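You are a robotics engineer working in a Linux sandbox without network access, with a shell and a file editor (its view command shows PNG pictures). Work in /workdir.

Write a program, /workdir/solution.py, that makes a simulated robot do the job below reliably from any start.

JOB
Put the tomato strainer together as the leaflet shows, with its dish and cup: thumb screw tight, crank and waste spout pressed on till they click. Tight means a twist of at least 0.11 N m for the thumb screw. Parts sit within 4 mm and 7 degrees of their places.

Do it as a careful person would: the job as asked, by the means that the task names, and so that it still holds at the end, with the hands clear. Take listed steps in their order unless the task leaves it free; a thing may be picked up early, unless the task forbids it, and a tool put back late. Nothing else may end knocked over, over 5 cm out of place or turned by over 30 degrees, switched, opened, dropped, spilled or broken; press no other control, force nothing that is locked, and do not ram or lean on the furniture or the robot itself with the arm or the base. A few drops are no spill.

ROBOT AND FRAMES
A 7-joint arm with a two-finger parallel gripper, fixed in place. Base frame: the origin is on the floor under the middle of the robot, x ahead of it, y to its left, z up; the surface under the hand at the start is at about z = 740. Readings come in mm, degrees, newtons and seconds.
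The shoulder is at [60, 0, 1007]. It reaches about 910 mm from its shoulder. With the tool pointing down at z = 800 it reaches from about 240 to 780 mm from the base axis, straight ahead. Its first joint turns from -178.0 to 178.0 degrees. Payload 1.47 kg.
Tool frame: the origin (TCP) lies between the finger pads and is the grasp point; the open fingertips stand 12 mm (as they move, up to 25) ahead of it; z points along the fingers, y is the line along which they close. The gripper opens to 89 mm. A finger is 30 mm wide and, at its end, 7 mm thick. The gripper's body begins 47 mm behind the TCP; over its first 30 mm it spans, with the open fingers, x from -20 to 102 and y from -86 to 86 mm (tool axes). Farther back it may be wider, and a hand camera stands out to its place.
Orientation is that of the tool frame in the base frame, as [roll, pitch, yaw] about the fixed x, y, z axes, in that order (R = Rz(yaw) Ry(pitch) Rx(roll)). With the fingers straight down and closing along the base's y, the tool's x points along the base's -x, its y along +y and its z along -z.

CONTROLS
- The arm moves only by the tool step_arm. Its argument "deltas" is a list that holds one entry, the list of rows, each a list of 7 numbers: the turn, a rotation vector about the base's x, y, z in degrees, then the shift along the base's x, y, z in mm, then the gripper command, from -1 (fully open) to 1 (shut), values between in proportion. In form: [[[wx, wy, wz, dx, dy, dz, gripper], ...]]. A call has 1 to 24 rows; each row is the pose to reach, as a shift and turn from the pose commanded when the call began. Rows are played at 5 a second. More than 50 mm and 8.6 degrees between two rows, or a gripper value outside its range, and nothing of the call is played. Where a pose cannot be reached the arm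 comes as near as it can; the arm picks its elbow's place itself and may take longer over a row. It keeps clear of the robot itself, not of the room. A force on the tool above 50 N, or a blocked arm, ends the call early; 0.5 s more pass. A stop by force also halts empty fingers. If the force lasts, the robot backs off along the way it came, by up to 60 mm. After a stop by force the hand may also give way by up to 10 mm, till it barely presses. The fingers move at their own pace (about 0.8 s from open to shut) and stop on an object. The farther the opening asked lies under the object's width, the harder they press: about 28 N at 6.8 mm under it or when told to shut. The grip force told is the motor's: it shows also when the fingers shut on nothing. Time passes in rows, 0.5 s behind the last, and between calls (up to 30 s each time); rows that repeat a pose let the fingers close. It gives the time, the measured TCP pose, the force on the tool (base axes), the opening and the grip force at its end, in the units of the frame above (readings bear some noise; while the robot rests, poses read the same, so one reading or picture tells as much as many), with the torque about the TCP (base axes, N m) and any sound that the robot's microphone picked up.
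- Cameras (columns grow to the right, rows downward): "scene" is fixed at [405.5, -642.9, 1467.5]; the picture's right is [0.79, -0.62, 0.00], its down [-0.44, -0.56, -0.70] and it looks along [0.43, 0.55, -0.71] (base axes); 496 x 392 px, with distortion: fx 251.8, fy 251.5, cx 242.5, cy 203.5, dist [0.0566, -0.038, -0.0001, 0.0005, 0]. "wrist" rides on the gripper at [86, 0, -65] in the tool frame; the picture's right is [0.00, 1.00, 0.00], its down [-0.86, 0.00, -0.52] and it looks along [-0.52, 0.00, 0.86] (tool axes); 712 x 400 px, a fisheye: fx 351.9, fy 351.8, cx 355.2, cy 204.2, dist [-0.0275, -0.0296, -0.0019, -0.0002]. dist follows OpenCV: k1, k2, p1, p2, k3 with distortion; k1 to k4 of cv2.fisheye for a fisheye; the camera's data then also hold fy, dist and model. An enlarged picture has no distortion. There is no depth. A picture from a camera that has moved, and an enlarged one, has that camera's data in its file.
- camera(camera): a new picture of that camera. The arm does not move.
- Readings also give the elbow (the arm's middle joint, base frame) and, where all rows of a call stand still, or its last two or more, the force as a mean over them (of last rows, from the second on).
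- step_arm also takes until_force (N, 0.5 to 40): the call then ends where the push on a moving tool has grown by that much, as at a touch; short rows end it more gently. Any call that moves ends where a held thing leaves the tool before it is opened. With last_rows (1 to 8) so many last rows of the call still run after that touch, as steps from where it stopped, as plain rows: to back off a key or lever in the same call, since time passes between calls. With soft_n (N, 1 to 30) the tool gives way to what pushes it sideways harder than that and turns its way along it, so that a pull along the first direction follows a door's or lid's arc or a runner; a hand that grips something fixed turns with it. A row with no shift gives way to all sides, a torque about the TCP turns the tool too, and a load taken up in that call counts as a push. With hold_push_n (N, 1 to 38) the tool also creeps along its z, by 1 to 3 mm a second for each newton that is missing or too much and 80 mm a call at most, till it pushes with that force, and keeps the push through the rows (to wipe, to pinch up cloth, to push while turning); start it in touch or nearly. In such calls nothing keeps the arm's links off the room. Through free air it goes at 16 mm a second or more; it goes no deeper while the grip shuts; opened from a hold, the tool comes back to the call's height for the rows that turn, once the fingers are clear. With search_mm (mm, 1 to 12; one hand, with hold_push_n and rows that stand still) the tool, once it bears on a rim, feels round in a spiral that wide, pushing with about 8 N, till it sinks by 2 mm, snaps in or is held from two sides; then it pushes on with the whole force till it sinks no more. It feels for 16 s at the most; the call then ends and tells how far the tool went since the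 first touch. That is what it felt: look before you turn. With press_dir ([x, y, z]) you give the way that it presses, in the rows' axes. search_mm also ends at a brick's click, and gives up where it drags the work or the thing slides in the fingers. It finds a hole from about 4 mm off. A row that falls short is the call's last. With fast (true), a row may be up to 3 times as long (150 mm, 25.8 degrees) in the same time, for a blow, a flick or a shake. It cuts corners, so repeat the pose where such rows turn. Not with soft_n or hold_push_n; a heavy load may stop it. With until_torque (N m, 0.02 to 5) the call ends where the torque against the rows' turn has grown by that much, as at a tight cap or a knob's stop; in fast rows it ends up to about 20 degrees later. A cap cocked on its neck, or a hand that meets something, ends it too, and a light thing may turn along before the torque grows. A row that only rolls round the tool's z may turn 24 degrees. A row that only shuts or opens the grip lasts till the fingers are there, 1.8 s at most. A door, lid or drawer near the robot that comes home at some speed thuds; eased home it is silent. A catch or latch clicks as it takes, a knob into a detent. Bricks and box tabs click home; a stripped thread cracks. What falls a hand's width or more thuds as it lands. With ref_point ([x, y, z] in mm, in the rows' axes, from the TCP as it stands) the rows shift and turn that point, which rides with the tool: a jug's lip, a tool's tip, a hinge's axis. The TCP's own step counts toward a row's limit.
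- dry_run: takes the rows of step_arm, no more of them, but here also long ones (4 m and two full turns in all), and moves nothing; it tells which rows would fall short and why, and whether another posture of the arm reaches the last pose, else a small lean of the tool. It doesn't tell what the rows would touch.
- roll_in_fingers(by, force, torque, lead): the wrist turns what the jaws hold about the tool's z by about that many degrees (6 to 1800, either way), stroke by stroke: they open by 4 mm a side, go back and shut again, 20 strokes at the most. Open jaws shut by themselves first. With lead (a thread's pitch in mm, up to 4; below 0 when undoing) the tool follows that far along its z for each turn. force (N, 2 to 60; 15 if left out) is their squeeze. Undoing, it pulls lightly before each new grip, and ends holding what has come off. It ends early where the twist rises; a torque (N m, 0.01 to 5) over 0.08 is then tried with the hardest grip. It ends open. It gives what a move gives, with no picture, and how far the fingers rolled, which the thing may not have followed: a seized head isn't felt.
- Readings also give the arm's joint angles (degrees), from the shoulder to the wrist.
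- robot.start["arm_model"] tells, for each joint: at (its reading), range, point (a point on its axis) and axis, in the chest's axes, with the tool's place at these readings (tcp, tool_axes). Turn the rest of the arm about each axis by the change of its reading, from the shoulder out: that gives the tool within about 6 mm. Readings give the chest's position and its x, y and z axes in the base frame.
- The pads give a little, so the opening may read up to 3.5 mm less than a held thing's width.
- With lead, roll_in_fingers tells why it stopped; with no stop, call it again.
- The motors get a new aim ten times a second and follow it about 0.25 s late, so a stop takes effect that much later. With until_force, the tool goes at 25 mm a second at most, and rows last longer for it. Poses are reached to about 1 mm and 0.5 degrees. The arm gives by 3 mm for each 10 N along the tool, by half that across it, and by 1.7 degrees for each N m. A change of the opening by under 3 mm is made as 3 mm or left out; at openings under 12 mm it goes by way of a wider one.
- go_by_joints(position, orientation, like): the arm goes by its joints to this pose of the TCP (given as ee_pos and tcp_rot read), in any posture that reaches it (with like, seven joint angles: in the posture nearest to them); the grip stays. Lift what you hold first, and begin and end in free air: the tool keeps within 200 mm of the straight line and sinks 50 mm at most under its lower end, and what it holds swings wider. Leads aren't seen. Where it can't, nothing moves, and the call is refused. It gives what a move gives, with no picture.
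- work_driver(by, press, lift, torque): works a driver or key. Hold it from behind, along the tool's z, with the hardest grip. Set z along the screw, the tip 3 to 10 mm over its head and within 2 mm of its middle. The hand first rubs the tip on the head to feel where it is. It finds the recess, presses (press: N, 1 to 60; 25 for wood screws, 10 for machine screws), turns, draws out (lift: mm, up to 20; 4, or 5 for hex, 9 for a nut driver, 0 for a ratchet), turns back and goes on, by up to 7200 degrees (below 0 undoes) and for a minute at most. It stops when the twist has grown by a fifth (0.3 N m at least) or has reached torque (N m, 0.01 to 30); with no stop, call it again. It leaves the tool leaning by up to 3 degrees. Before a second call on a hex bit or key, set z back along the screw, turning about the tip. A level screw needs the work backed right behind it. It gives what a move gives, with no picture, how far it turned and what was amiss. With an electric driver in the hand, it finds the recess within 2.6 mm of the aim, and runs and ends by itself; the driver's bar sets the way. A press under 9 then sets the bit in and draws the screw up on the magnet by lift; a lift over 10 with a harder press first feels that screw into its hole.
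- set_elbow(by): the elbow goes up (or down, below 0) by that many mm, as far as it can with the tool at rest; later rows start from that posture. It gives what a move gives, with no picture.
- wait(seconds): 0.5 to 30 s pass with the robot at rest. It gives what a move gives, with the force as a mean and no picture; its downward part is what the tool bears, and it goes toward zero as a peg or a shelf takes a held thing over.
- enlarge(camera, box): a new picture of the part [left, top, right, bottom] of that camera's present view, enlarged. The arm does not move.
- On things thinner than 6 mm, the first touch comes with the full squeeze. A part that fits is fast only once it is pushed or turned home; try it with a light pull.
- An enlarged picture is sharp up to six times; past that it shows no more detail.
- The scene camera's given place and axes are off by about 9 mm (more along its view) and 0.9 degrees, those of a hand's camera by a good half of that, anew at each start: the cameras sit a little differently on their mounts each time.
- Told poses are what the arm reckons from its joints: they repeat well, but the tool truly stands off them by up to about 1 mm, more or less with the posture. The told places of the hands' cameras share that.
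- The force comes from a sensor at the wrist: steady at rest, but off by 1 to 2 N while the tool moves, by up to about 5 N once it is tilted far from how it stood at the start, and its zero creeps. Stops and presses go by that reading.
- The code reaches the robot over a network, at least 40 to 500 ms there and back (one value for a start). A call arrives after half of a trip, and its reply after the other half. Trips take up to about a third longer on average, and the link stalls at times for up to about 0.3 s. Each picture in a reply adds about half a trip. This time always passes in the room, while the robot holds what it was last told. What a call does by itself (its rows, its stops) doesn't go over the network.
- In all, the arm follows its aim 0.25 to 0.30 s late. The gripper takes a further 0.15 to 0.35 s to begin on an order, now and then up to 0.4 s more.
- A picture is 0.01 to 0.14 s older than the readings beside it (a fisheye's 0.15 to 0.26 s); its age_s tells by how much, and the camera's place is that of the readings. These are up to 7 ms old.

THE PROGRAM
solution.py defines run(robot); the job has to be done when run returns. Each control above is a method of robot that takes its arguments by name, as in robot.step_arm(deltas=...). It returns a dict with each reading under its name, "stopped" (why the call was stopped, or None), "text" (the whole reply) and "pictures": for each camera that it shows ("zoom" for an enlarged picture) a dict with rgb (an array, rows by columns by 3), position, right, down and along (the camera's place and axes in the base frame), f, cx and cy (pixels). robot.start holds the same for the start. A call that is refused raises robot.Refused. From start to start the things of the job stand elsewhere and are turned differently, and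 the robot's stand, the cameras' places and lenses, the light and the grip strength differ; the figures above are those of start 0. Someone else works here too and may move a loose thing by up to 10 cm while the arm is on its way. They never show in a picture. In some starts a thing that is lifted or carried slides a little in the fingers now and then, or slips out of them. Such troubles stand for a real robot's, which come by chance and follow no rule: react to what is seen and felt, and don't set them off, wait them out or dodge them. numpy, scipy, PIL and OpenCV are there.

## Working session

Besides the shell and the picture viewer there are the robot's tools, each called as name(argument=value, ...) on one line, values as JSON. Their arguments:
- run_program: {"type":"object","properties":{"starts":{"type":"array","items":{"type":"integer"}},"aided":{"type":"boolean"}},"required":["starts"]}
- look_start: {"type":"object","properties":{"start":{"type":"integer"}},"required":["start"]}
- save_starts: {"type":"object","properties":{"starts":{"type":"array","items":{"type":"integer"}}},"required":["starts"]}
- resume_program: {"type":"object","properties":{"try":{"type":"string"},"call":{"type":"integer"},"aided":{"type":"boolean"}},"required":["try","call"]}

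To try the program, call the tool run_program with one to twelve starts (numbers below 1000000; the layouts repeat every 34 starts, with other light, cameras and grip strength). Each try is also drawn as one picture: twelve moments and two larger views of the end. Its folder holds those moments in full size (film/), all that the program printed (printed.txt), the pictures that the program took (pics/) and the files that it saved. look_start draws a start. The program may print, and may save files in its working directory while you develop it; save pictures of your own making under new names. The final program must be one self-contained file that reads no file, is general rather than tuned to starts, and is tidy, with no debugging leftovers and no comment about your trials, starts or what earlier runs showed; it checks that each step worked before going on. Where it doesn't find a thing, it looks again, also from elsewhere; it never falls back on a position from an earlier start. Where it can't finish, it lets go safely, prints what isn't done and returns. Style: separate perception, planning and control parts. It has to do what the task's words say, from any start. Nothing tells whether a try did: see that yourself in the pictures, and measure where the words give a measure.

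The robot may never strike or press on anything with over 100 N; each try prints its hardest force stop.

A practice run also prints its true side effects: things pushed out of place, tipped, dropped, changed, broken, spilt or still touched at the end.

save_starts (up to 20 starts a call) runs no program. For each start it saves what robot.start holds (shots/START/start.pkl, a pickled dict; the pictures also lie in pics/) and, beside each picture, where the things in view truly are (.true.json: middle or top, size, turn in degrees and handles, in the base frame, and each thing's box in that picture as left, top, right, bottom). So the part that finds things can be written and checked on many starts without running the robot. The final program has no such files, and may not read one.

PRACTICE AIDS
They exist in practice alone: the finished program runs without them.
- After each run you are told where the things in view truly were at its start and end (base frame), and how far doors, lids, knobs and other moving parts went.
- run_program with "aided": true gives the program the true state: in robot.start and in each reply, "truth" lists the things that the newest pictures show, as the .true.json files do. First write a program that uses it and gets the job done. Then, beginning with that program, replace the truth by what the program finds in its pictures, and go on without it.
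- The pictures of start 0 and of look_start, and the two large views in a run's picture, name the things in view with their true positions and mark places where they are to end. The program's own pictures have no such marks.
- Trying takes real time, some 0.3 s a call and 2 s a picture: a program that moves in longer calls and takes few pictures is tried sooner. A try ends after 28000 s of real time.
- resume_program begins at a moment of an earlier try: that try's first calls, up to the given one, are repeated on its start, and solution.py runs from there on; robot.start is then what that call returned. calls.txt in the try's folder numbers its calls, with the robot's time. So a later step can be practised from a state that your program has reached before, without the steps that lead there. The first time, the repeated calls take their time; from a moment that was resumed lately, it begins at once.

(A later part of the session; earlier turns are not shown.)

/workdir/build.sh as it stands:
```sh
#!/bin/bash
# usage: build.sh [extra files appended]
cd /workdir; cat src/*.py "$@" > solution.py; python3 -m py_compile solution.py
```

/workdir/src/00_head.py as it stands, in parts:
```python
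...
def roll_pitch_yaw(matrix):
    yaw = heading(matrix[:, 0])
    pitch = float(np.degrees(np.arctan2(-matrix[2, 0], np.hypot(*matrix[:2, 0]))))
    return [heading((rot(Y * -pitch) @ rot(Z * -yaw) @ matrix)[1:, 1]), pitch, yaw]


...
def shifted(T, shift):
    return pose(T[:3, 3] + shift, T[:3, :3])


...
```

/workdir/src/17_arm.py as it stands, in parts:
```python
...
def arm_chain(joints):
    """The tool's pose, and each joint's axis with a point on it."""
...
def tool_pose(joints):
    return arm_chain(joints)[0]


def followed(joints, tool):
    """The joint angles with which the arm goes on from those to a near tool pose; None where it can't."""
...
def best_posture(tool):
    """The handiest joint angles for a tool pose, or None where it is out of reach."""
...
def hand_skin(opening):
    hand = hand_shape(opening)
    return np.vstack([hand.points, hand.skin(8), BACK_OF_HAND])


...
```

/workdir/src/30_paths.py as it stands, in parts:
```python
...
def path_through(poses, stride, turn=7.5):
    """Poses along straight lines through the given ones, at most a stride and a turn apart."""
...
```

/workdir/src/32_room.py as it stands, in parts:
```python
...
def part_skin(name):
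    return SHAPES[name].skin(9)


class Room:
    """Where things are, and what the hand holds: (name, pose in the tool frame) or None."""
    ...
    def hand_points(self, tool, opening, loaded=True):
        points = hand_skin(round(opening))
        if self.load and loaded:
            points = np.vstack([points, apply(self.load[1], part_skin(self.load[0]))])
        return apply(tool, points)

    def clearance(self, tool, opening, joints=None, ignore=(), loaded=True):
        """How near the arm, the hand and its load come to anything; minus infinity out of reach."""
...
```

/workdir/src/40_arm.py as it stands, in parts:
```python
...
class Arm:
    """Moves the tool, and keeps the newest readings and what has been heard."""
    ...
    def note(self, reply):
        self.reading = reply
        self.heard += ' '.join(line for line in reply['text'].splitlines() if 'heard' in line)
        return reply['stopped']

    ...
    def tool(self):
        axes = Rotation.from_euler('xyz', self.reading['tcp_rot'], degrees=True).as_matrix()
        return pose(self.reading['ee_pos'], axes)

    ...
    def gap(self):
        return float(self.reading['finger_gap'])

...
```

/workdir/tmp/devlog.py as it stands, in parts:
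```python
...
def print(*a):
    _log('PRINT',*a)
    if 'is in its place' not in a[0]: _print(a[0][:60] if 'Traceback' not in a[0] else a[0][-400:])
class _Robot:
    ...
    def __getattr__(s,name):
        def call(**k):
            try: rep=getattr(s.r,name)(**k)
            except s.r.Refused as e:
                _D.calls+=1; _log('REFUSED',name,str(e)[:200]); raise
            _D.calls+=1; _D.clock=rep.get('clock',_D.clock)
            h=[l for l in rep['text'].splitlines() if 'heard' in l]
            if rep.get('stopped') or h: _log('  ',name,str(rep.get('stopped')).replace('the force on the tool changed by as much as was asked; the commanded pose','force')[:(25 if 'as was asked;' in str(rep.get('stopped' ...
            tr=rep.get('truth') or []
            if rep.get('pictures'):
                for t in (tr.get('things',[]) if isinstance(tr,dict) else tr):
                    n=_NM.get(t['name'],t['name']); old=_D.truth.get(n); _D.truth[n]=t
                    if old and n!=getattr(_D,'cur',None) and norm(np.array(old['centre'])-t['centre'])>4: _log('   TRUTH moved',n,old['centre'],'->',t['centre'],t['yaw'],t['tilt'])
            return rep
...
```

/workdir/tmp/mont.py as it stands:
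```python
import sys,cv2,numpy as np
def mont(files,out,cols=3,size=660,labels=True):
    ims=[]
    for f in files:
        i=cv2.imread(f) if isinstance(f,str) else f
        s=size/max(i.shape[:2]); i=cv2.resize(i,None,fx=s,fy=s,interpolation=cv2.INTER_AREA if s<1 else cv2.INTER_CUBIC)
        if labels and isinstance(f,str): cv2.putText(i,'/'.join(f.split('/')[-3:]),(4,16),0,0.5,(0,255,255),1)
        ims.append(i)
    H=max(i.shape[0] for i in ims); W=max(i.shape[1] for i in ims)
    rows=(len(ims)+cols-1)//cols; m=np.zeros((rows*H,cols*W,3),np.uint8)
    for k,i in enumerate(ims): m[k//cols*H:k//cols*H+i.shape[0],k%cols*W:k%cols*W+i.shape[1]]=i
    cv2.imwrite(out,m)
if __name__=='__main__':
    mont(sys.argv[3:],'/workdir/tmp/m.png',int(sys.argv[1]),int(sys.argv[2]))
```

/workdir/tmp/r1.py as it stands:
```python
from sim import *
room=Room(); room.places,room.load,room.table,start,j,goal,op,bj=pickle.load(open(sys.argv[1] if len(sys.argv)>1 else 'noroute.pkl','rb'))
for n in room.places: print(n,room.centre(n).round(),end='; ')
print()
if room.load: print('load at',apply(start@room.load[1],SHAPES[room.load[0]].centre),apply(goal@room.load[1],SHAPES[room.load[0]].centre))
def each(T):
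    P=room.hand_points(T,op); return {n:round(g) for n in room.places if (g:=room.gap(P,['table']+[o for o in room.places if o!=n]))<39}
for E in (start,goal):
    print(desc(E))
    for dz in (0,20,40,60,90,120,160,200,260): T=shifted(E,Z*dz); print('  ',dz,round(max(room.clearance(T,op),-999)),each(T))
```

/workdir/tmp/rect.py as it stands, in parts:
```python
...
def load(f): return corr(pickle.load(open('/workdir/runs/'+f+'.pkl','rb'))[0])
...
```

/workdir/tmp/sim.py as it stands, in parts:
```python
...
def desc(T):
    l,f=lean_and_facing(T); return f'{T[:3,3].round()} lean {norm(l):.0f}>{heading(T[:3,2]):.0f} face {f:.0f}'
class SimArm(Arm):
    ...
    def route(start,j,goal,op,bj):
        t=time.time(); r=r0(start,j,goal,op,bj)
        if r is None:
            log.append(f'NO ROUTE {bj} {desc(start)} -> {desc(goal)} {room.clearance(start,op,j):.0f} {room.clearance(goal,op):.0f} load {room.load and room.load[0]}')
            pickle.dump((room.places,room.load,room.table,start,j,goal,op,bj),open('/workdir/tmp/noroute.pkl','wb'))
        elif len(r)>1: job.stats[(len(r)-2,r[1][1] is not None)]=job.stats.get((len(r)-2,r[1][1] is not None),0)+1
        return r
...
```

View /workdir/tmp/m.png

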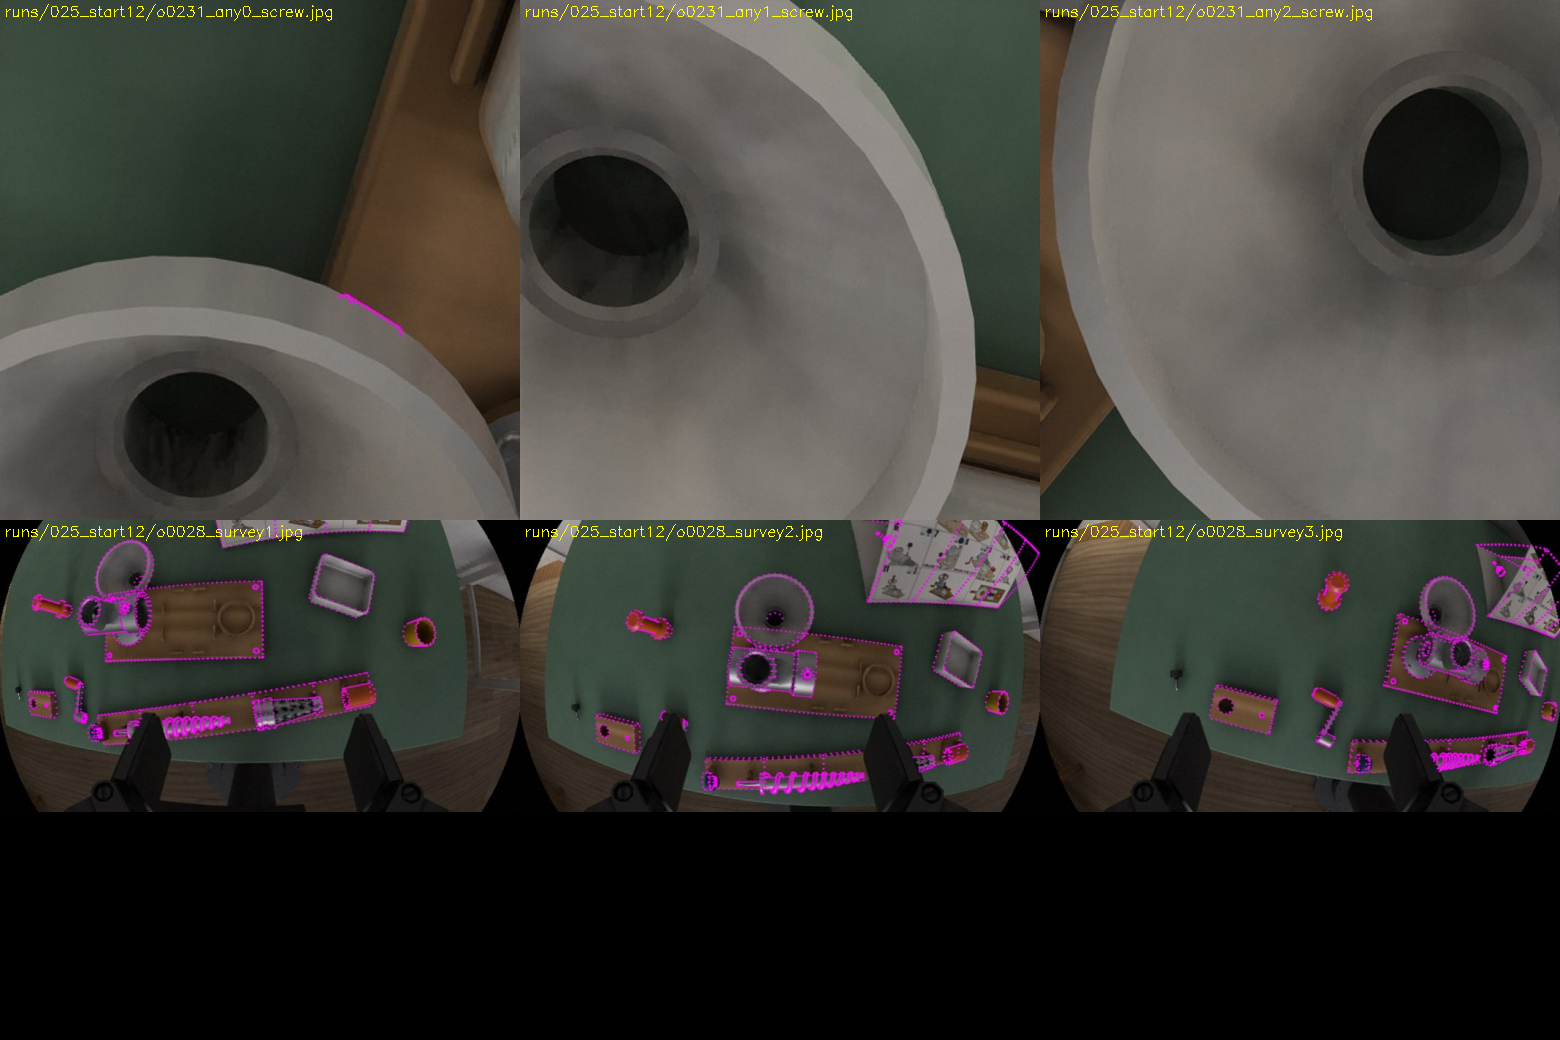

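```bash
cd /workdir/tmp && export OMP_NUM_THREADS=1 && cat > r2.py <<'E'
from sim import *
room=Room(); room.places,room.load,room.table,start,j,goal,op,bj=pickle.load(open(sys.argv[1],'rb'))
print(j.round(),best_posture(goal).round())
for m in (('joints',),('lines',)):
    t=time.time(); r=room.route(start,j,goal,op,m); print(m,time.time()-t)
    for T,q in r or (): print('   ',desc(T),None if q is None else q.round(),round(room.clearance(T,op,q)))
q=j
for T in path_through([start,goal],20,8):
    q=followed(q,T); print(desc(T),q if q is None else q.round(),q is not None and round(room.clearance(T,op,q)))
    if q is None: break
E
python3 r1.py ../runs/025_start3/d0253_noroute.pkl; python3 r2.py ../runs/025_start3/d0253_noroute.pkl; grep -h -c REFUSED ../runs/02[2-5]*/log.txt | tr '\n' ' '
```

```text
stand [520. 120. 817.]; leaflet [864. -70. 873.]; rest [359. -23. 745.]; block [351. 522. 752.]; hopper [716. 407. 784.]; spout [ 358. -264.  786.]; dish [520.  94. 774.]; cup [519.   8. 779.]; auger [520. 178. 844.]; screen [520. 113. 843.]; screw [520. 156. 888.]; plunger [350. 376. 805.]; bushing [520. 262. 845.]; 
load at [478.01 344.25 864.58] [546.25 334.75 867.37]
[478. 330. 886.] lean 40>16 face 15
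   0 40 {}
   20 40 {}
   40 40 {}
   60 40 {}
   90 40 {}
   120 40 {}
   160 40 {}
   200 40 {}
   260 40 {}
[558. 321. 886.] lean 0>-90 face -0
   0 31 {'auger': 31, 'bushing': 32}
   20 40 {}
   40 40 {}
   60 40 {}
   90 40 {}
   120 40 {}
   160 40 {}
   200 40 {}
   260 40 {}
[ 51.  18.   6. 121. 107. -28. -76.] [36. 28. -3. 93.  2. 60. 32.]
('joints',) 0.08227038383483887
    [478. 330. 886.] lean 40>16 face 15 None 40
    [543. 472. 934.] lean 41>66 face 18 [ 43.  23.   1. 106.  51.  18. -19.] 40
    [558. 321. 886.] lean 0>-90 face -0 [36. 28. -3. 93.  2. 60. 32.] 31
    [558. 321. 886.] lean 0>-90 face -0 None 31
('lines',) 0.6149041652679443
[492. 328. 886.] lean 33>16 face 13 [  39.   22.   13.  107.  132.  -32. -105.] 38
[505. 327. 886.] lean 27>16 face 10 [  30.   29.   20.   94.  143.  -40. -119.] 32
[518. 325. 886.] lean 20>15 face 8 [  25.   37.   24.   81.  149.  -50. -127.] 28
[531. 324. 886.] lean 13>15 face 5 [  24.   47.   27.   65.  151.  -62. -132.] 26
[544. 322. 886.] lean 7>13 face 2 [  27.   62.   28.   38.  152.  -78. -138.] 27
[558. 321. 886.] lean 0>-90 face -0 None False
1 1 0 0 0 1 0 1 2 0 0 1 1 0 0 0 0 14 1 0 
```

```bash
cd /workdir && cat > tmp/x2.py <<'E'

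def run(robot):
    import pickle
    arm=Arm.__new__(Arm); arm.robot=robot; arm.reading=robot.start; arm.heard=''; arm.opening=0
    np.set_printoptions(precision=0,suppress=True)
    j0=arm.joints; T0=arm.tool; print(j0)
    goal=np.array([36,28,-3,93,2,60,32.])
    def tr(tag,q,like=True):
        T=tool_pose(q)
        try:
            k=dict(like=list(q)) if like else {}
            r=robot.go_by_joints(position=T[:3,3].tolist(),orientation=roll_pitch_yaw(T[:3,:3]),**k); arm.note(r)
            print(tag,'ok',T[:3,3],q,arm.joints,r['clock']); return True
        except robot.Refused as e: print(tag,'refused',T[:3,3],q); return False
    for t in (1,0.5,0.3,0.15,0.05):
        if tr(f't{t}',j0+t*(goal-j0)): break
    for t in (1,0.5):
        if tr(f'nolike t{t}',j0+t*(goal-j0),False): break
    print(arm.reading['text'])
E
./build.sh tmp/x2.py; awk '$1+0>=246 && $1+0<=256' runs/025_start3/calls.txt
```

```text
246 577.7 s step_arm
247 581.0 s step_arm
248 583.0 s step_arm
249 584.5 s step_arm
250 585.7 s wait
251 586.0 s enlarge
252 588.0 s step_arm
253 590.3 s wait
254 590.5 s enlarge
255 593.3 s wait
256 593.5 s enlarge
```

```bash
cd /workdir && sed -i "s/_D.calls+=1; _log('REFUSED',name,str(e)\[:200\]); raise/_log('REFUSED',name,str(e)[:60],np.array(k.get('position',[])).round(),np.array(k.get('like',[])).round(),'from',_D.job.arm.tool[:3,3].round(),_D.job.arm.joints.round()); raise/" tmp/devlog.py && grep -n REFUSED tmp/devlog.py | cut -c1-120
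```

```text
24:                _log('REFUSED',name,str(e)[:60],np.array(k.get('position',[])).round(),np.array(k.get('like',[])).rou
```

resume_program(try="025_start3", call=252, aided=true)

```text
start 3: the program ran to its end; ended at 590 s after 6 calls; force stops 0; side effects: strainer crank is still touched; picture: runs/026_start3/film.png
truly, at the start (base frame, mm): pulp dish middle [537.0, -316.0, 761.0], turned -171.0 degrees; skins cup middle [656.0, 27.0, 766.0], turned -140.0 degrees; strainer auger middle [362.0, 73.0, 787.0], turned -91.0 degrees; strainer screen middle [359.0, -140.0, 786.0], turned -91.0 degrees; shaft bushing middle [364.0, 231.0, 786.0], turned -91.0 degrees; strainer hopper middle [715.0, 408.0, 784.0], turned -155.0 degrees; strainer plunger middle [574.0, 368.0, 804.0], turned -11.0 degrees; thumb screw middle [534.0, 543.0, 752.0], turned -147.0 degrees; strainer crank middle [478.0, 346.0, 751.0], turned -165.0 degrees; waste spout middle [357.0, -265.0, 786.0], turned -117.0 degrees
truly, at the end (base frame, mm): pulp dish middle [520.0, 96.0, 775.0], turned 90.0 degrees; strainer auger middle [520.0, 178.0, 844.0], turned 0.0 degrees; shaft bushing middle [520.0, 262.0, 844.0], turned 161.0 degrees; strainer hopper middle [715.0, 408.0, 784.0], turned -155.0 degrees; strainer plunger middle [350.0, 377.0, 804.0], turned 33.0 degrees; strainer crank middle [518.0, 414.0, 892.0], turned -160.0 degrees; peg block middle [350.0, 522.0, 752.0], turned -90.0 degrees
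[ 51.  18.   6. 121. 107. -28. -76.]
t1 refused [550. 327. 883.] [36. 28. -3. 93.  2. 60. 32.]
t0.5 refused [540. 475. 934.] [ 43.  23.   2. 107.  55.  16. -22.]
t0.3 refused [539. 444. 929.] [ 46.  21.   4. 112.  76.  -2. -43.]
t0.15 ok [520. 394. 911.] [ 49.  19.   5. 117.  91. -15. -60.] [ 47.  20.   6. 116.  92. -15. -61.] 589.9
nolike t1 refused [550. 327. 883.] [36. 28. -3. 93.  2. 60. 32.]
nolike t0.5 refused [540. 475. 934.] [ 43.  23.   2. 107.  55.  16. -22.]
clock: 589.9
ee_pos: [519.8, 393.7, 909.8]
tcp_rot: [-162.0, -42.0, 8.1]
ft_force: [-0.2, -1.7, 1.4]
wrist_torque: [0.04, 0.18, 0.14]
finger_gap: 6.9
finger_force: 24.3
joint angles: [47.3, 19.5, 6.4, 116.2, 92.4, -15.1, -61.2]
elbow: [155.0, 112.0, 1266.0]
chest position: [0.1, -0.1, 1006.9]
chest axes: [[1.0, 0.0, 0.0], [0.0, 1.0, 0.0], [0.0, 0.0, 1.0]]
```

```bash
cd /workdir && cat > tmp/x2.py <<'E'

def run(robot):
    arm=Arm.__new__(Arm); arm.robot=robot; arm.reading=robot.start; arm.heard=''; arm.opening=0
    np.set_printoptions(precision=0,suppress=True)
    j0=arm.joints; T0=arm.tool; print(j0)
    goal=np.array([36,28,-3,93,2,60,32.])
    def tr(q,like=True):
        T=tool_pose(q)
        try:
            k=dict(like=list(q)) if like else {}
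            r=robot.go_by_joints(position=T[:3,3].tolist(),orientation=roll_pitch_yaw(T[:3,:3]),**k); arm.note(r)
            return f'ok({np.abs(arm.joints-q).max():.0f})'
        except robot.Refused as e: return 'no'
    out=[]
    for t in (0.2,0.25,0.3,0.35,0.4,0.5,0.6,0.7,0.8,0.9,1):
        r=tr(j0+t*(goal-j0)); out.append(f'{t}:{r}')
        if r!='no': out.append('back '+tr(j0))
    print(*out); out=[]
    for j6 in (-10,0,10,30):
        q=j0.copy(); q[5]=j6; r=tr(q); out.append(f'j6 {j6}:{r}')
        if r!='no': out.append('back '+tr(j0))
    print(*out); out=[]
    up=np.array([0,-20,0,0,0,0,0]); print('up',tr(j0+up),arm.tool[:3,3])
    for t in (0.3,0.5,0.7,1):
        r=tr(j0+up+t*(goal-j0)); out.append(f'{t}:{r}')
        if r!='no': out.append('back '+tr(j0+up))
    print(*out); out=[]
E
./build.sh tmp/x2.py
```

```text
(no output)
```

resume_program(try="025_start3", call=252, aided=true)

```text
start 3: the program ran to its end; ended at 608 s after 25 calls; force stops 0; side effects: strainer crank is still touched; picture: runs/027_start3/film.png
truly, at the start (base frame, mm): pulp dish middle [537.0, -316.0, 761.0], turned -171.0 degrees; skins cup middle [656.0, 27.0, 766.0], turned -140.0 degrees; strainer auger middle [362.0, 73.0, 787.0], turned -91.0 degrees; strainer screen middle [359.0, -140.0, 786.0], turned -91.0 degrees; shaft bushing middle [364.0, 231.0, 786.0], turned -91.0 degrees; strainer hopper middle [715.0, 408.0, 784.0], turned -155.0 degrees; strainer plunger middle [574.0, 368.0, 804.0], turned -11.0 degrees; thumb screw middle [534.0, 543.0, 752.0], turned -147.0 degrees; strainer crank middle [478.0, 346.0, 751.0], turned -165.0 degrees; waste spout middle [357.0, -265.0, 786.0], turned -117.0 degrees
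truly, at the end (base frame, mm): pulp dish middle [520.0, 96.0, 775.0], turned 90.0 degrees; skins cup middle [520.0, 8.0, 780.0], turned 137.0 degrees; strainer auger middle [520.0, 178.0, 844.0], turned 0.0 degrees; strainer screen middle [520.0, 114.0, 844.0], turned 127.0 degrees; shaft bushing middle [520.0, 262.0, 844.0], turned 161.0 degrees; strainer hopper middle [715.0, 408.0, 784.0], turned -155.0 degrees; strainer plunger middle [350.0, 377.0, 804.0], turned 33.0 degrees; thumb screw middle [520.0, 157.0, 888.0], turned -58.0 degrees; strainer crank middle [488.0, 358.0, 1055.0], turned -166.0 degrees; peg block middle [350.0, 522.0, 752.0], turned -90.0 degrees
[ 51.  18.   6. 121. 107. -28. -76.]
0.2:ok(3) back ok(5) 0.25:ok(1) back ok(5) 0.3:no 0.35:no 0.4:no 0.5:no 0.6:no 0.7:no 0.8:no 0.9:no 1:no
j6 -10:ok(0) back ok(1) j6 0:ok(1) back ok(1) j6 10:ok(1) back ok(2) j6 30:no
up ok(4) [ 485.  337. 1072.]
0.3:no 0.5:no 0.7:no 1:no
```

```bash
cd /workdir && grep -h "table \[" runs/02[2-5]*/log.txt | cut -c1-80 | tr -s ' ' | paste - - ; python3 tmp/mont.py 2 712 runs/025_start5/o00*_survey3.jpg runs/025_start11/o00*_survey2.jpg; grep -h -B3 REFUSED runs/02[2-3]*/log.txt | cut -c1-60 | grep -B1 REFUSED | head -40
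```

```text
[27 48s] table [ 409.6 -580.5] [1112.1 783. ]	[27 46s] table [ 410. -582.6] [1120.7 782.1]
[27 49s] table [ 359.8 -533.9] [1080.4 829.9]	[27 44s] table [ 252.7 -534.2] [977. 826.6]
[27 49s] table [ 410.6 -632.3] [1120. 733.7]	[27 48s] table [ 360.1 -533.7] [1083.3 832. ]
[27 44s] table [ 251. -534.3] [978.3 851.6]	[27 47s] table [ 360.7 -533.9] [1077.5 828.7]
[28 56s] table [ 360.3 -487.2] [1046. 897.1]	[27 44s] table [ 360.7 -630.7] [1079.5 733.7]
[28 51s] table [ 410.8 -632.1] [1124.2 733.4]	[28 42s] table [ 360.8 -487.7] [1044.1 884.9]
[28 46s] table [ 313.2 -534.4] [1032.3 829.9]	[29 40s] table [ 312.3 -630.8] [1036.7 734.4]
[28 39s] table [ 410. -630.8] [1124.4 734.9]	[28 45s] table [ 313. -534.8] [1013.9 831.6]
[27 42s] table [ 252.4 -534. ] [977.4 827.6]	[27 51s] table [ 360.4 -487.1] [1046. 887.4]
[31 45s] table [ 360.3 -500.6] [1039.1 897.6]	
[156 288s]    held screw q=0.76 gap 24.4 change [-0.3  0.1  
[158 292s] REFUSED go_by_joints it found no way there; nothi
--
[137 240s]    held screw q=0.68 gap 24.7 change [ 0.2  0.  -
[139 244s] REFUSED go_by_joints it found no way there; nothi
--
[147 275s]    held screw q=0.82 gap 24.8 change [-0.2 -0.3 -
[150 282s] REFUSED go_by_joints it found no way there; nothi
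--
[141 249s]    held screw q=0.66 gap 24.9 change [-0.   0.  -
[143 252s] REFUSED go_by_joints it found no way there; nothi
--
[164 353s]    held screw q=0.65 gap 24.3 change [-0.2 -0.1  
[166 358s] REFUSED go_by_joints it found no way there; nothi
--
[219 485s]    held screw q=0.72 gap 24.0 change [-0.8 -0.1  
[221 490s] REFUSED go_by_joints it found no way there; nothi
--
[165 278s]    held screw q=0.74 gap 23.9 change [-1.2  0.2  
[167 282s] REFUSED go_by_joints it found no way there; nothi
--
[142 247s]    held screw q=0.75 gap 24.8 change [-0.   0.2  
[144 250s] REFUSED go_by_joints it found no way there; nothi
```

View /workdir/tmp/m.png

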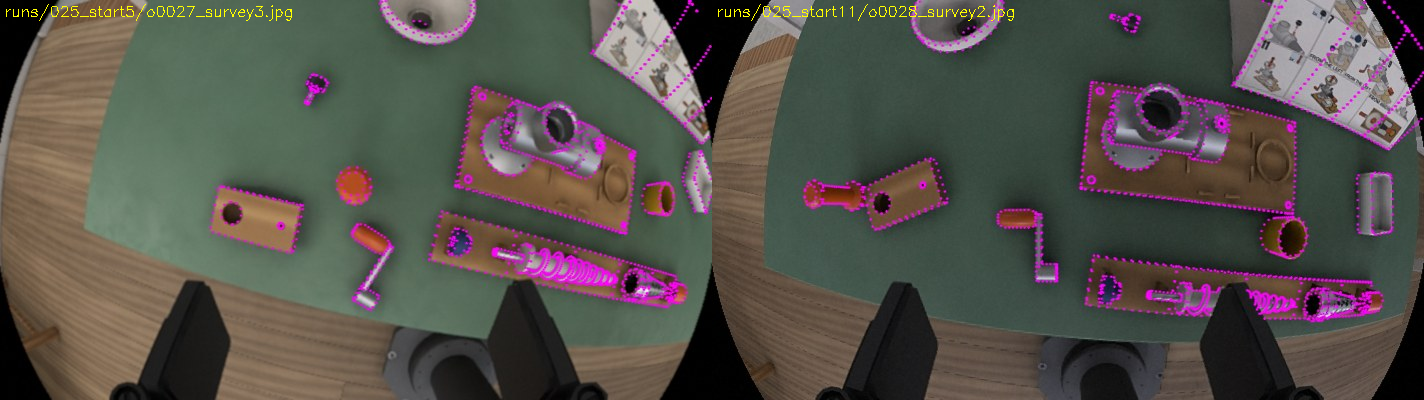

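```bash
cd /workdir && ls shots/0 shots/0/pics | head -20; python3 - <<'E'
import json,glob,numpy as np
rows=[]
for s in range(20):
    T={}
    for f in glob.glob(f'shots/{s}/**/*.true.json',recursive=True):
        d=json.load(open(f))
        for t in (d['things'] if isinstance(d,dict) else d): T[t['name']]=t
    if s==0: print(list(T)); 
    print(s,' '.join(f"{n.split()[-1][:5]}({T[n]['centre'][0]:.0f},{T[n]['centre'][1]:.0f},{T[n]['yaw']:.0f})" for n in ('drying rest','pulp dish','skins cup','strainer hopper','strainer plunger','thumb screw','strainer crank','peg block') if n in T))
E
```

```text
shots/0:
pics
start.pkl

shots/0/pics:
000_scene.json
000_scene.png
000_scene.true.json
000_wrist.json
000_wrist.png
000_wrist.true.json
['pulp dish', 'skins cup', 'strainer auger', 'strainer screen', 'shaft bushing', 'strainer hopper', 'strainer plunger', 'thumb screw', 'strainer crank', 'waste spout', 'drying rest']
0 rest(476,-72,-84) dish(632,-317,-166) cup(684,-179,142) hoppe(690,402,4) plung(647,278,173) screw(529,583,-28) crank(482,343,-173)
1 rest(466,-55,-91) dish(576,-297,93) cup(706,-237,78) hoppe(847,288,-150) plung(650,327,-28) screw(530,590,23) crank(487,284,-175)
2 rest(471,42,-92) dish(599,-318,87) cup(457,-328,-38) hoppe(739,200,38) plung(754,434,-58) screw(687,327,-67) crank(555,432,179)
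3 dish(537,-316,-171) cup(656,27,-140) hoppe(715,408,-155) plung(574,368,-11) screw(534,543,-147) crank(478,346,-165)
4 rest(456,-34,-89) dish(590,-169,41) cup(770,188,-144) hoppe(752,476,-121) plung(451,639,-140) screw(583,385,13) crank(463,337,166)
5 rest(475,64,-91) dish(709,-252,-30) cup(624,-59,152) hoppe(761,419,100) plung(516,456,168) screw(628,539,173) crank(424,422,161)
6 dish(575,-250,-116) cup(597,-386,85) hoppe(720,319,116) plung(459,578,50) screw(531,188,20) crank(561,295,173) block(450,422,-90)
7 rest(481,-97,-89) dish(647,-261,-136) cup(527,-444,66) hoppe(764,126,18) plung(666,270,-69) screw(646,412,-148) crank(489,292,161) block(500,422,-90)
8 dish(654,-94,39) cup(727,122,-71) hoppe(762,413,93) plung(642,470,180) screw(562,648,144) crank(466,425,170)
9 rest(380,-48,-94) dish(570,-246,-171) cup(566,-94,97) hoppe(673,246,113) plung(525,551,-85) screw(551,451,-69) crank(508,359,149)
10 dish(485,-432,163) cup(507,-213,166) hoppe(694,387,-4) plung(569,303,5) screw(498,562,89) crank(393,298,-159)
11 rest(472,-121,-93) dish(639,-362,97) cup(565,-114,10) hoppe(805,356,-56) plung(559,488,-126) screw(842,141,80) crank(522,237,-174)
12 dish(631,-186,-17) cup(547,-353,-162) hoppe(658,208,99) plung(624,418,-100) screw(419,664,-164) crank(419,379,166)
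13 dish(609,-225,-85) cup(672,-110,-4) hoppe(628,544,-115) plung(405,641,-92) screw(400,743,-55) crank(451,476,-159)
14 dish(644,-404,-7) cup(585,-266,97) hoppe(681,171,97) plung(708,294,-152) screw(503,205,72) crank(400,194,-163) block(400,372,-90)
15 dish(611,-227,132) cup(550,-97,114) hoppe(660,361,-2) plung(434,576,121) screw(495,496,171) crank(510,336,-173)
16 dish(616,-338,175) cup(508,-298,35) hoppe(658,279,-48) plung(524,314,25) screw(492,399,-29) crank(384,288,169) block(400,472,-90)
17 dish(621,-132,-9) cup(683,-322,-80) hoppe(814,411,72) plung(464,423,-141) screw(644,339,149) crank(512,313,172)
18 rest(392,-7,-97) dish(556,-249,171) cup(568,-47,118) hoppe(637,643,142) plung(740,406,-105) screw(516,366,0) crank(509,454,-156)
19 dish(635,-181,25) cup(675,191,-88) hoppe(705,535,-105) plung(544,617,33) screw(499,427,-177) crank(386,340,167) block(400,522,-90)
```

```bash
cd /workdir/tmp && export OMP_NUM_THREADS=1 && cat > r3.py <<'E'
from sim import *
import cProfile
room=Room(); room.places,room.load,room.table,start,j,goal,op,bj=pickle.load(open('../runs/025_start3/d0253_noroute.pkl','rb'))
def tm(n,f):
    t=time.time()
    for _ in range(50): f()
    print(n,(time.time()-t)*20,'ms')
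print(len(hand_skin(7)),len(part_skin('crank')))
tm('clear',lambda:room.clearance(goal,op,j)); tm('best',lambda:best_posture(goal)); tm('follow',lambda:followed(j,shifted(start,Z*20)));tm('chain',lambda:arm_chain(j)); tm('path',lambda:path_through([start,goal],20,8))
tm('gap',lambda:room.gap(room.hand_points(goal,op)))
E
python3 r3.py; cat ../src/10_shapes.py
```

```text
1699 216
clear 3.963627815246582 ms
best 0.3752565383911133 ms
follow 0.45252323150634766 ms
chain 0.08646011352539062 ms
path 0.47873497009277344 ms
gap 3.6339378356933594 ms
# =============================================================================
# Models: solids, the parts, the stand
# =============================================================================

class Lathe:
    """Solid of revolution about its z; profile is a closed list of (r, z)."""

    def __init__(self, colour, profile, place=None, smooth=()):
        self.colour = colour
        self.profile = np.array(profile, float)
        self.place = pose() if place is None else place
        self.faces = [(a, b) for a, b in zip(self.profile, np.roll(self.profile, -1, 0))
                      if a[0] > 0 or b[0] > 0]
        self.creases = [p for i, p in enumerate(self.profile) if p[0] > 0 and i not in smooth]

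    @staticmethod
    def ring(r, z, count):
        a = np.arange(count) * 2 * np.pi / count
        return np.column_stack([r * np.cos(a), r * np.sin(a), np.full(count, z)])

    def edges(self, eye, spacing):
        """Points and tangents of the creases, and of the outline seen from the eye."""
        points, tangents = [], []
        for r, z in self.creases:
            ring = self.ring(r, z, max(10, int(2 * np.pi * r / spacing)))
            points.append(ring)
            tangents.append(np.cross(Z, ring))
        for (r0, z0), (r1, z1) in self.faces:
            if z1 - z0 < 1:
                continue
            cosine = (r0 + (r1 - r0) / (z1 - z0) * (eye[2] - z0)) / max(np.hypot(*eye[:2]), 1e-6)
            if abs(cosine) >= 1:
                continue
            for side in (-1, 1):
                out = bearing(heading(eye) + side * np.degrees(np.arccos(cosine)))
                line = sample_line(r0 * out + z0 * Z, r1 * out + z1 * Z, spacing / 2)
                points.append(line[0])
                tangents.append(line[1])
        return np.vstack(points), np.vstack(tangents)

    def hides(self, points, rays):
        hidden = np.zeros(len(points), bool)
        p, d = points[:, :2], rays[:, :2]
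        with np.errstate(divide='ignore', invalid='ignore'):
            for (r0, z0), (r1, z1) in self.faces:
                if z0 == z1:
                    s = (z0 - points[:, 2]) / rays[:, 2]
                    r = np.linalg.norm(p + d * s[:, None], axis=1)
                    hidden |= (s > 0) & (r > min(r0, r1)) & (r < max(r0, r1))
                    continue
                slope = (r1 - r0) / (z1 - z0)
                r, dr = r0 + slope * (points[:, 2] - z0), slope * rays[:, 2]
                a, b, c = (d * d).sum(1) - dr * dr, (p * d).sum(1) - r * dr, (p * p).sum(1) - r * r
                root = np.sqrt(b * b - a * c)
                for s in ((-b - root) / a, (-b + root) / a):
                    z = points[:, 2] + s * rays[:, 2]
                    hidden |= (s > 0) & (z > min(z0, z1)) & (z < max(z0, z1))
        return hidden

    def lumps(self):
        """Point sets whose convex hulls make up the solid's outer form."""
        return [np.vstack([self.ring(*a, 20), self.ring(*b, 20)]) for a, b in self.faces if b[1] > a[1]]

    def distance(self, points):
        """Distance of points from the surface, below zero inside."""
        flat = np.column_stack([np.hypot(points[:, 0], points[:, 1]), points[:, 2]])
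        nearest = np.full(len(points), np.inf)
        inside = np.zeros(len(points), bool)
        for a, b in self.faces:
            t = np.clip((flat - a) @ (b - a) / ((b - a) @ (b - a)), 0, 1)
            nearest = np.minimum(nearest, np.linalg.norm(flat - a - t[:, None] * (b - a), axis=1))
            if a[1] != b[1]:
                t = (flat[:, 1] - a[1]) / (b[1] - a[1])
                inside ^= (t >= 0) & (t < 1) & (flat[:, 0] < a[0] + t * (b[0] - a[0]))
        return np.where(inside, -nearest, nearest)


class Block:
    """Box between two corners, with its upright edges rounded; with a wall, an open tray."""
    FOOT = 1.7  # how far a tray's rounded foot seems to stand in

    def __init__(self, colour, low, high, place=None, corner=0.0, wall=0.0):
        self.colour, self.corner, self.wall = colour, corner, wall
        low, high = np.array(low, float), np.array(high, float)
        self.half = (high - low) / 2
        self.place = (pose() if place is None else place) @ pose((low + high) / 2)

    def loop(self, z, inset=0.0):
        radius = max(self.corner - inset, 0.0)
        arc = (0, 30, 60, 90) if radius else (0,)
        reach = self.half * (1, 1, 0) - (radius + inset) * (X + Y)
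        return np.array([reach * np.sign(bearing(q + 45)) + radius * bearing(q + a) + z * Z
                         for q in (0, 90, 180, 270) for a in arc])

    def edges(self, eye, spacing):
        top, bottom = self.loop(self.half[2]), self.loop(-self.half[2])
        lines = [] if self.corner else list(zip(top, bottom))
        if self.wall:
            inner, foot = self.loop(self.half[2], self.wall), self.loop(self.FOOT - self.half[2], self.FOOT)
            for i in range(len(top)):
                faces_eye = np.cross(top[i] - top[i - 1], Z) @ (eye - top[i]) > 0
                lines += [(loop[i - 1], loop[i]) for loop in ((inner, foot) if faces_eye else (top,))]
        else:
            lines += [(loop[i - 1], loop[i]) for loop in (top, bottom) for i in range(len(top))]
        points, tangents = zip(*(sample_line(a, b, spacing) for a, b in lines))
        return np.vstack(points), np.vstack(tangents)

    def hides(self, points, rays):
        half = self.half - 0.3 * self.corner * (X + Y) - (0, 0, self.FOOT * bool(self.wall))
        with np.errstate(divide='ignore', invalid='ignore'):
            a, b = (-half - points) / rays, (half - points) / rays
            enter, leave = np.minimum(a, b).max(1), np.maximum(a, b).min(1)
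            hidden = leave > np.maximum(enter, 0)
            if self.wall:
                hidden &= (points + rays * np.maximum(enter, 0)[:, None])[:, 2] < half[2] - 1
        return hidden

    def lumps(self):
        return [np.vstack([self.loop(self.half[2]), self.loop(-self.half[2], self.wall)])]

    def distance(self, points):
        q = np.abs(points[:, :2]) - self.half[:2] + self.corner
        side = np.linalg.norm(np.maximum(q, 0), axis=1) + np.minimum(q.max(1), 0) - self.corner
        q = np.column_stack([side, np.abs(points[:, 2]) - self.half[2]])
        outer = np.linalg.norm(np.maximum(q, 0), axis=1) + np.minimum(q.max(1), 0)
        if not self.wall:
            return outer
        return np.maximum(outer, np.minimum(-side - self.wall, points[:, 2] + self.half[2] - self.wall))


class Coil:
    """Round bead wound about z; stations lists (z, outer radius) for each half turn."""

    def __init__(self, colour, stations, bead):
        self.colour, self.bead, self.place = colour, bead, pose()
        stations = np.array(stations, float)
        steps = np.arange(len(stations))
        t = np.arange(0, steps[-1] + 1e-6, 1 / 18)
        r = np.interp(t, steps, stations[:, 1]) - bead
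        self.path = np.column_stack([r * np.cos(np.pi * t), -r * np.sin(np.pi * t),
                                     np.interp(t, steps, stations[:, 0])])

    def edges(self, eye, spacing):
        tangents = np.gradient(self.path, axis=0)
        out = self.bead * unit(np.cross(tangents, eye - self.path))
        return np.vstack([self.path + out, self.path - out]), np.vstack([tangents, tangents])

    def hides(self, points, rays):
        along = rays @ self.path.T - (points * rays).sum(1)[:, None]
        square = (points ** 2).sum(1)[:, None] + (self.path ** 2).sum(1) - 2 * points @ self.path.T
        return ((along > 0) & (square - along ** 2 < (0.9 * self.bead) ** 2)).any(1)

    def lumps(self):
        ball = self.bead * np.vstack([np.eye(3), -np.eye(3)])
        return [(self.path[i:i + 7:3, None] + ball).reshape(-1, 3) for i in range(0, len(self.path) - 1, 6)]

    def distance(self, points):
        return np.linalg.norm(points[:, None] - self.path[::3], axis=2).min(1) - self.bead


def sample_line(a, b, spacing):
    count = max(1, int(norm(b - a) / spacing))
    t = (np.arange(count)[:, None] + 0.5) / count
    return a + t * (b - a), np.tile(b - a, (count, 1))


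class Shape:
    """A thing made of solids."""

    def __init__(self, *solids):
        self.solids = solids
        self.lumps = [(s.colour, apply(s.place, lump)) for s in solids for lump in s.lumps()]
        self.points = np.vstack([lump for _, lump in self.lumps])
        self.lump_centres = np.array([lump.mean(0) for _, lump in self.lumps])
        self.round = not any(isinstance(s, Block) for s in solids)
        self.centre = (self.points.min(0) + self.points.max(0)) / 2
        self.radius = float(np.linalg.norm(self.points - self.centre, axis=1).max())

    def edges(self, T, eye, spacing):
        """Points and tangents, in the base frame, of the edges that the eye sees."""
        points, tangents = [], []
        for solid in self.solids:
            place = T @ solid.place
            p, t = solid.edges(apply(inverse(place), eye), spacing)
            points.append(apply(place, p))
            tangents.append(unit(t) @ place[:3, :3].T)
        points, tangents = np.vstack(points), np.vstack(tangents)
        seen = ~self.hides(T, points, eye)
        return points[seen], tangents[seen]

    def hides(self, T, points, eye):
        """Which of the points the thing, at T, hides from the eye."""
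        rays = unit(eye - points)
        hidden = np.zeros(len(points), bool)
        for solid in self.solids:
            place = T @ solid.place
            hidden |= solid.hides(apply(inverse(place), points + 0.8 * rays), rays @ place[:3, :3])
        return hidden

    def skin(self, spacing):
        """Points all over the outer form, about that far apart."""
        points = []
        for _, lump in self.lumps:
            a, b = np.split(lump, 2)
            loops = [a + t * (b - a) for t in np.linspace(0, 1, int(norm(b[0] - a[0]) / spacing) + 2)]
            for loop in loops + [(loop + loop.mean(0)) / 2 for loop in (a, b)]:
                for p, q in zip(loop, np.roll(loop, -1, 0)):
                    points.append(np.linspace(p, q, int(norm(q - p) / spacing) + 1, endpoint=False))
        points = np.vstack(points)
        return points[np.unique(np.round(points / (0.5 * spacing)), axis=0, return_index=True)[1]]

    def distance(self, T, points):
        return np.min([s.distance(apply(inverse(T @ s.place), points)) for s in self.solids], axis=0)
```

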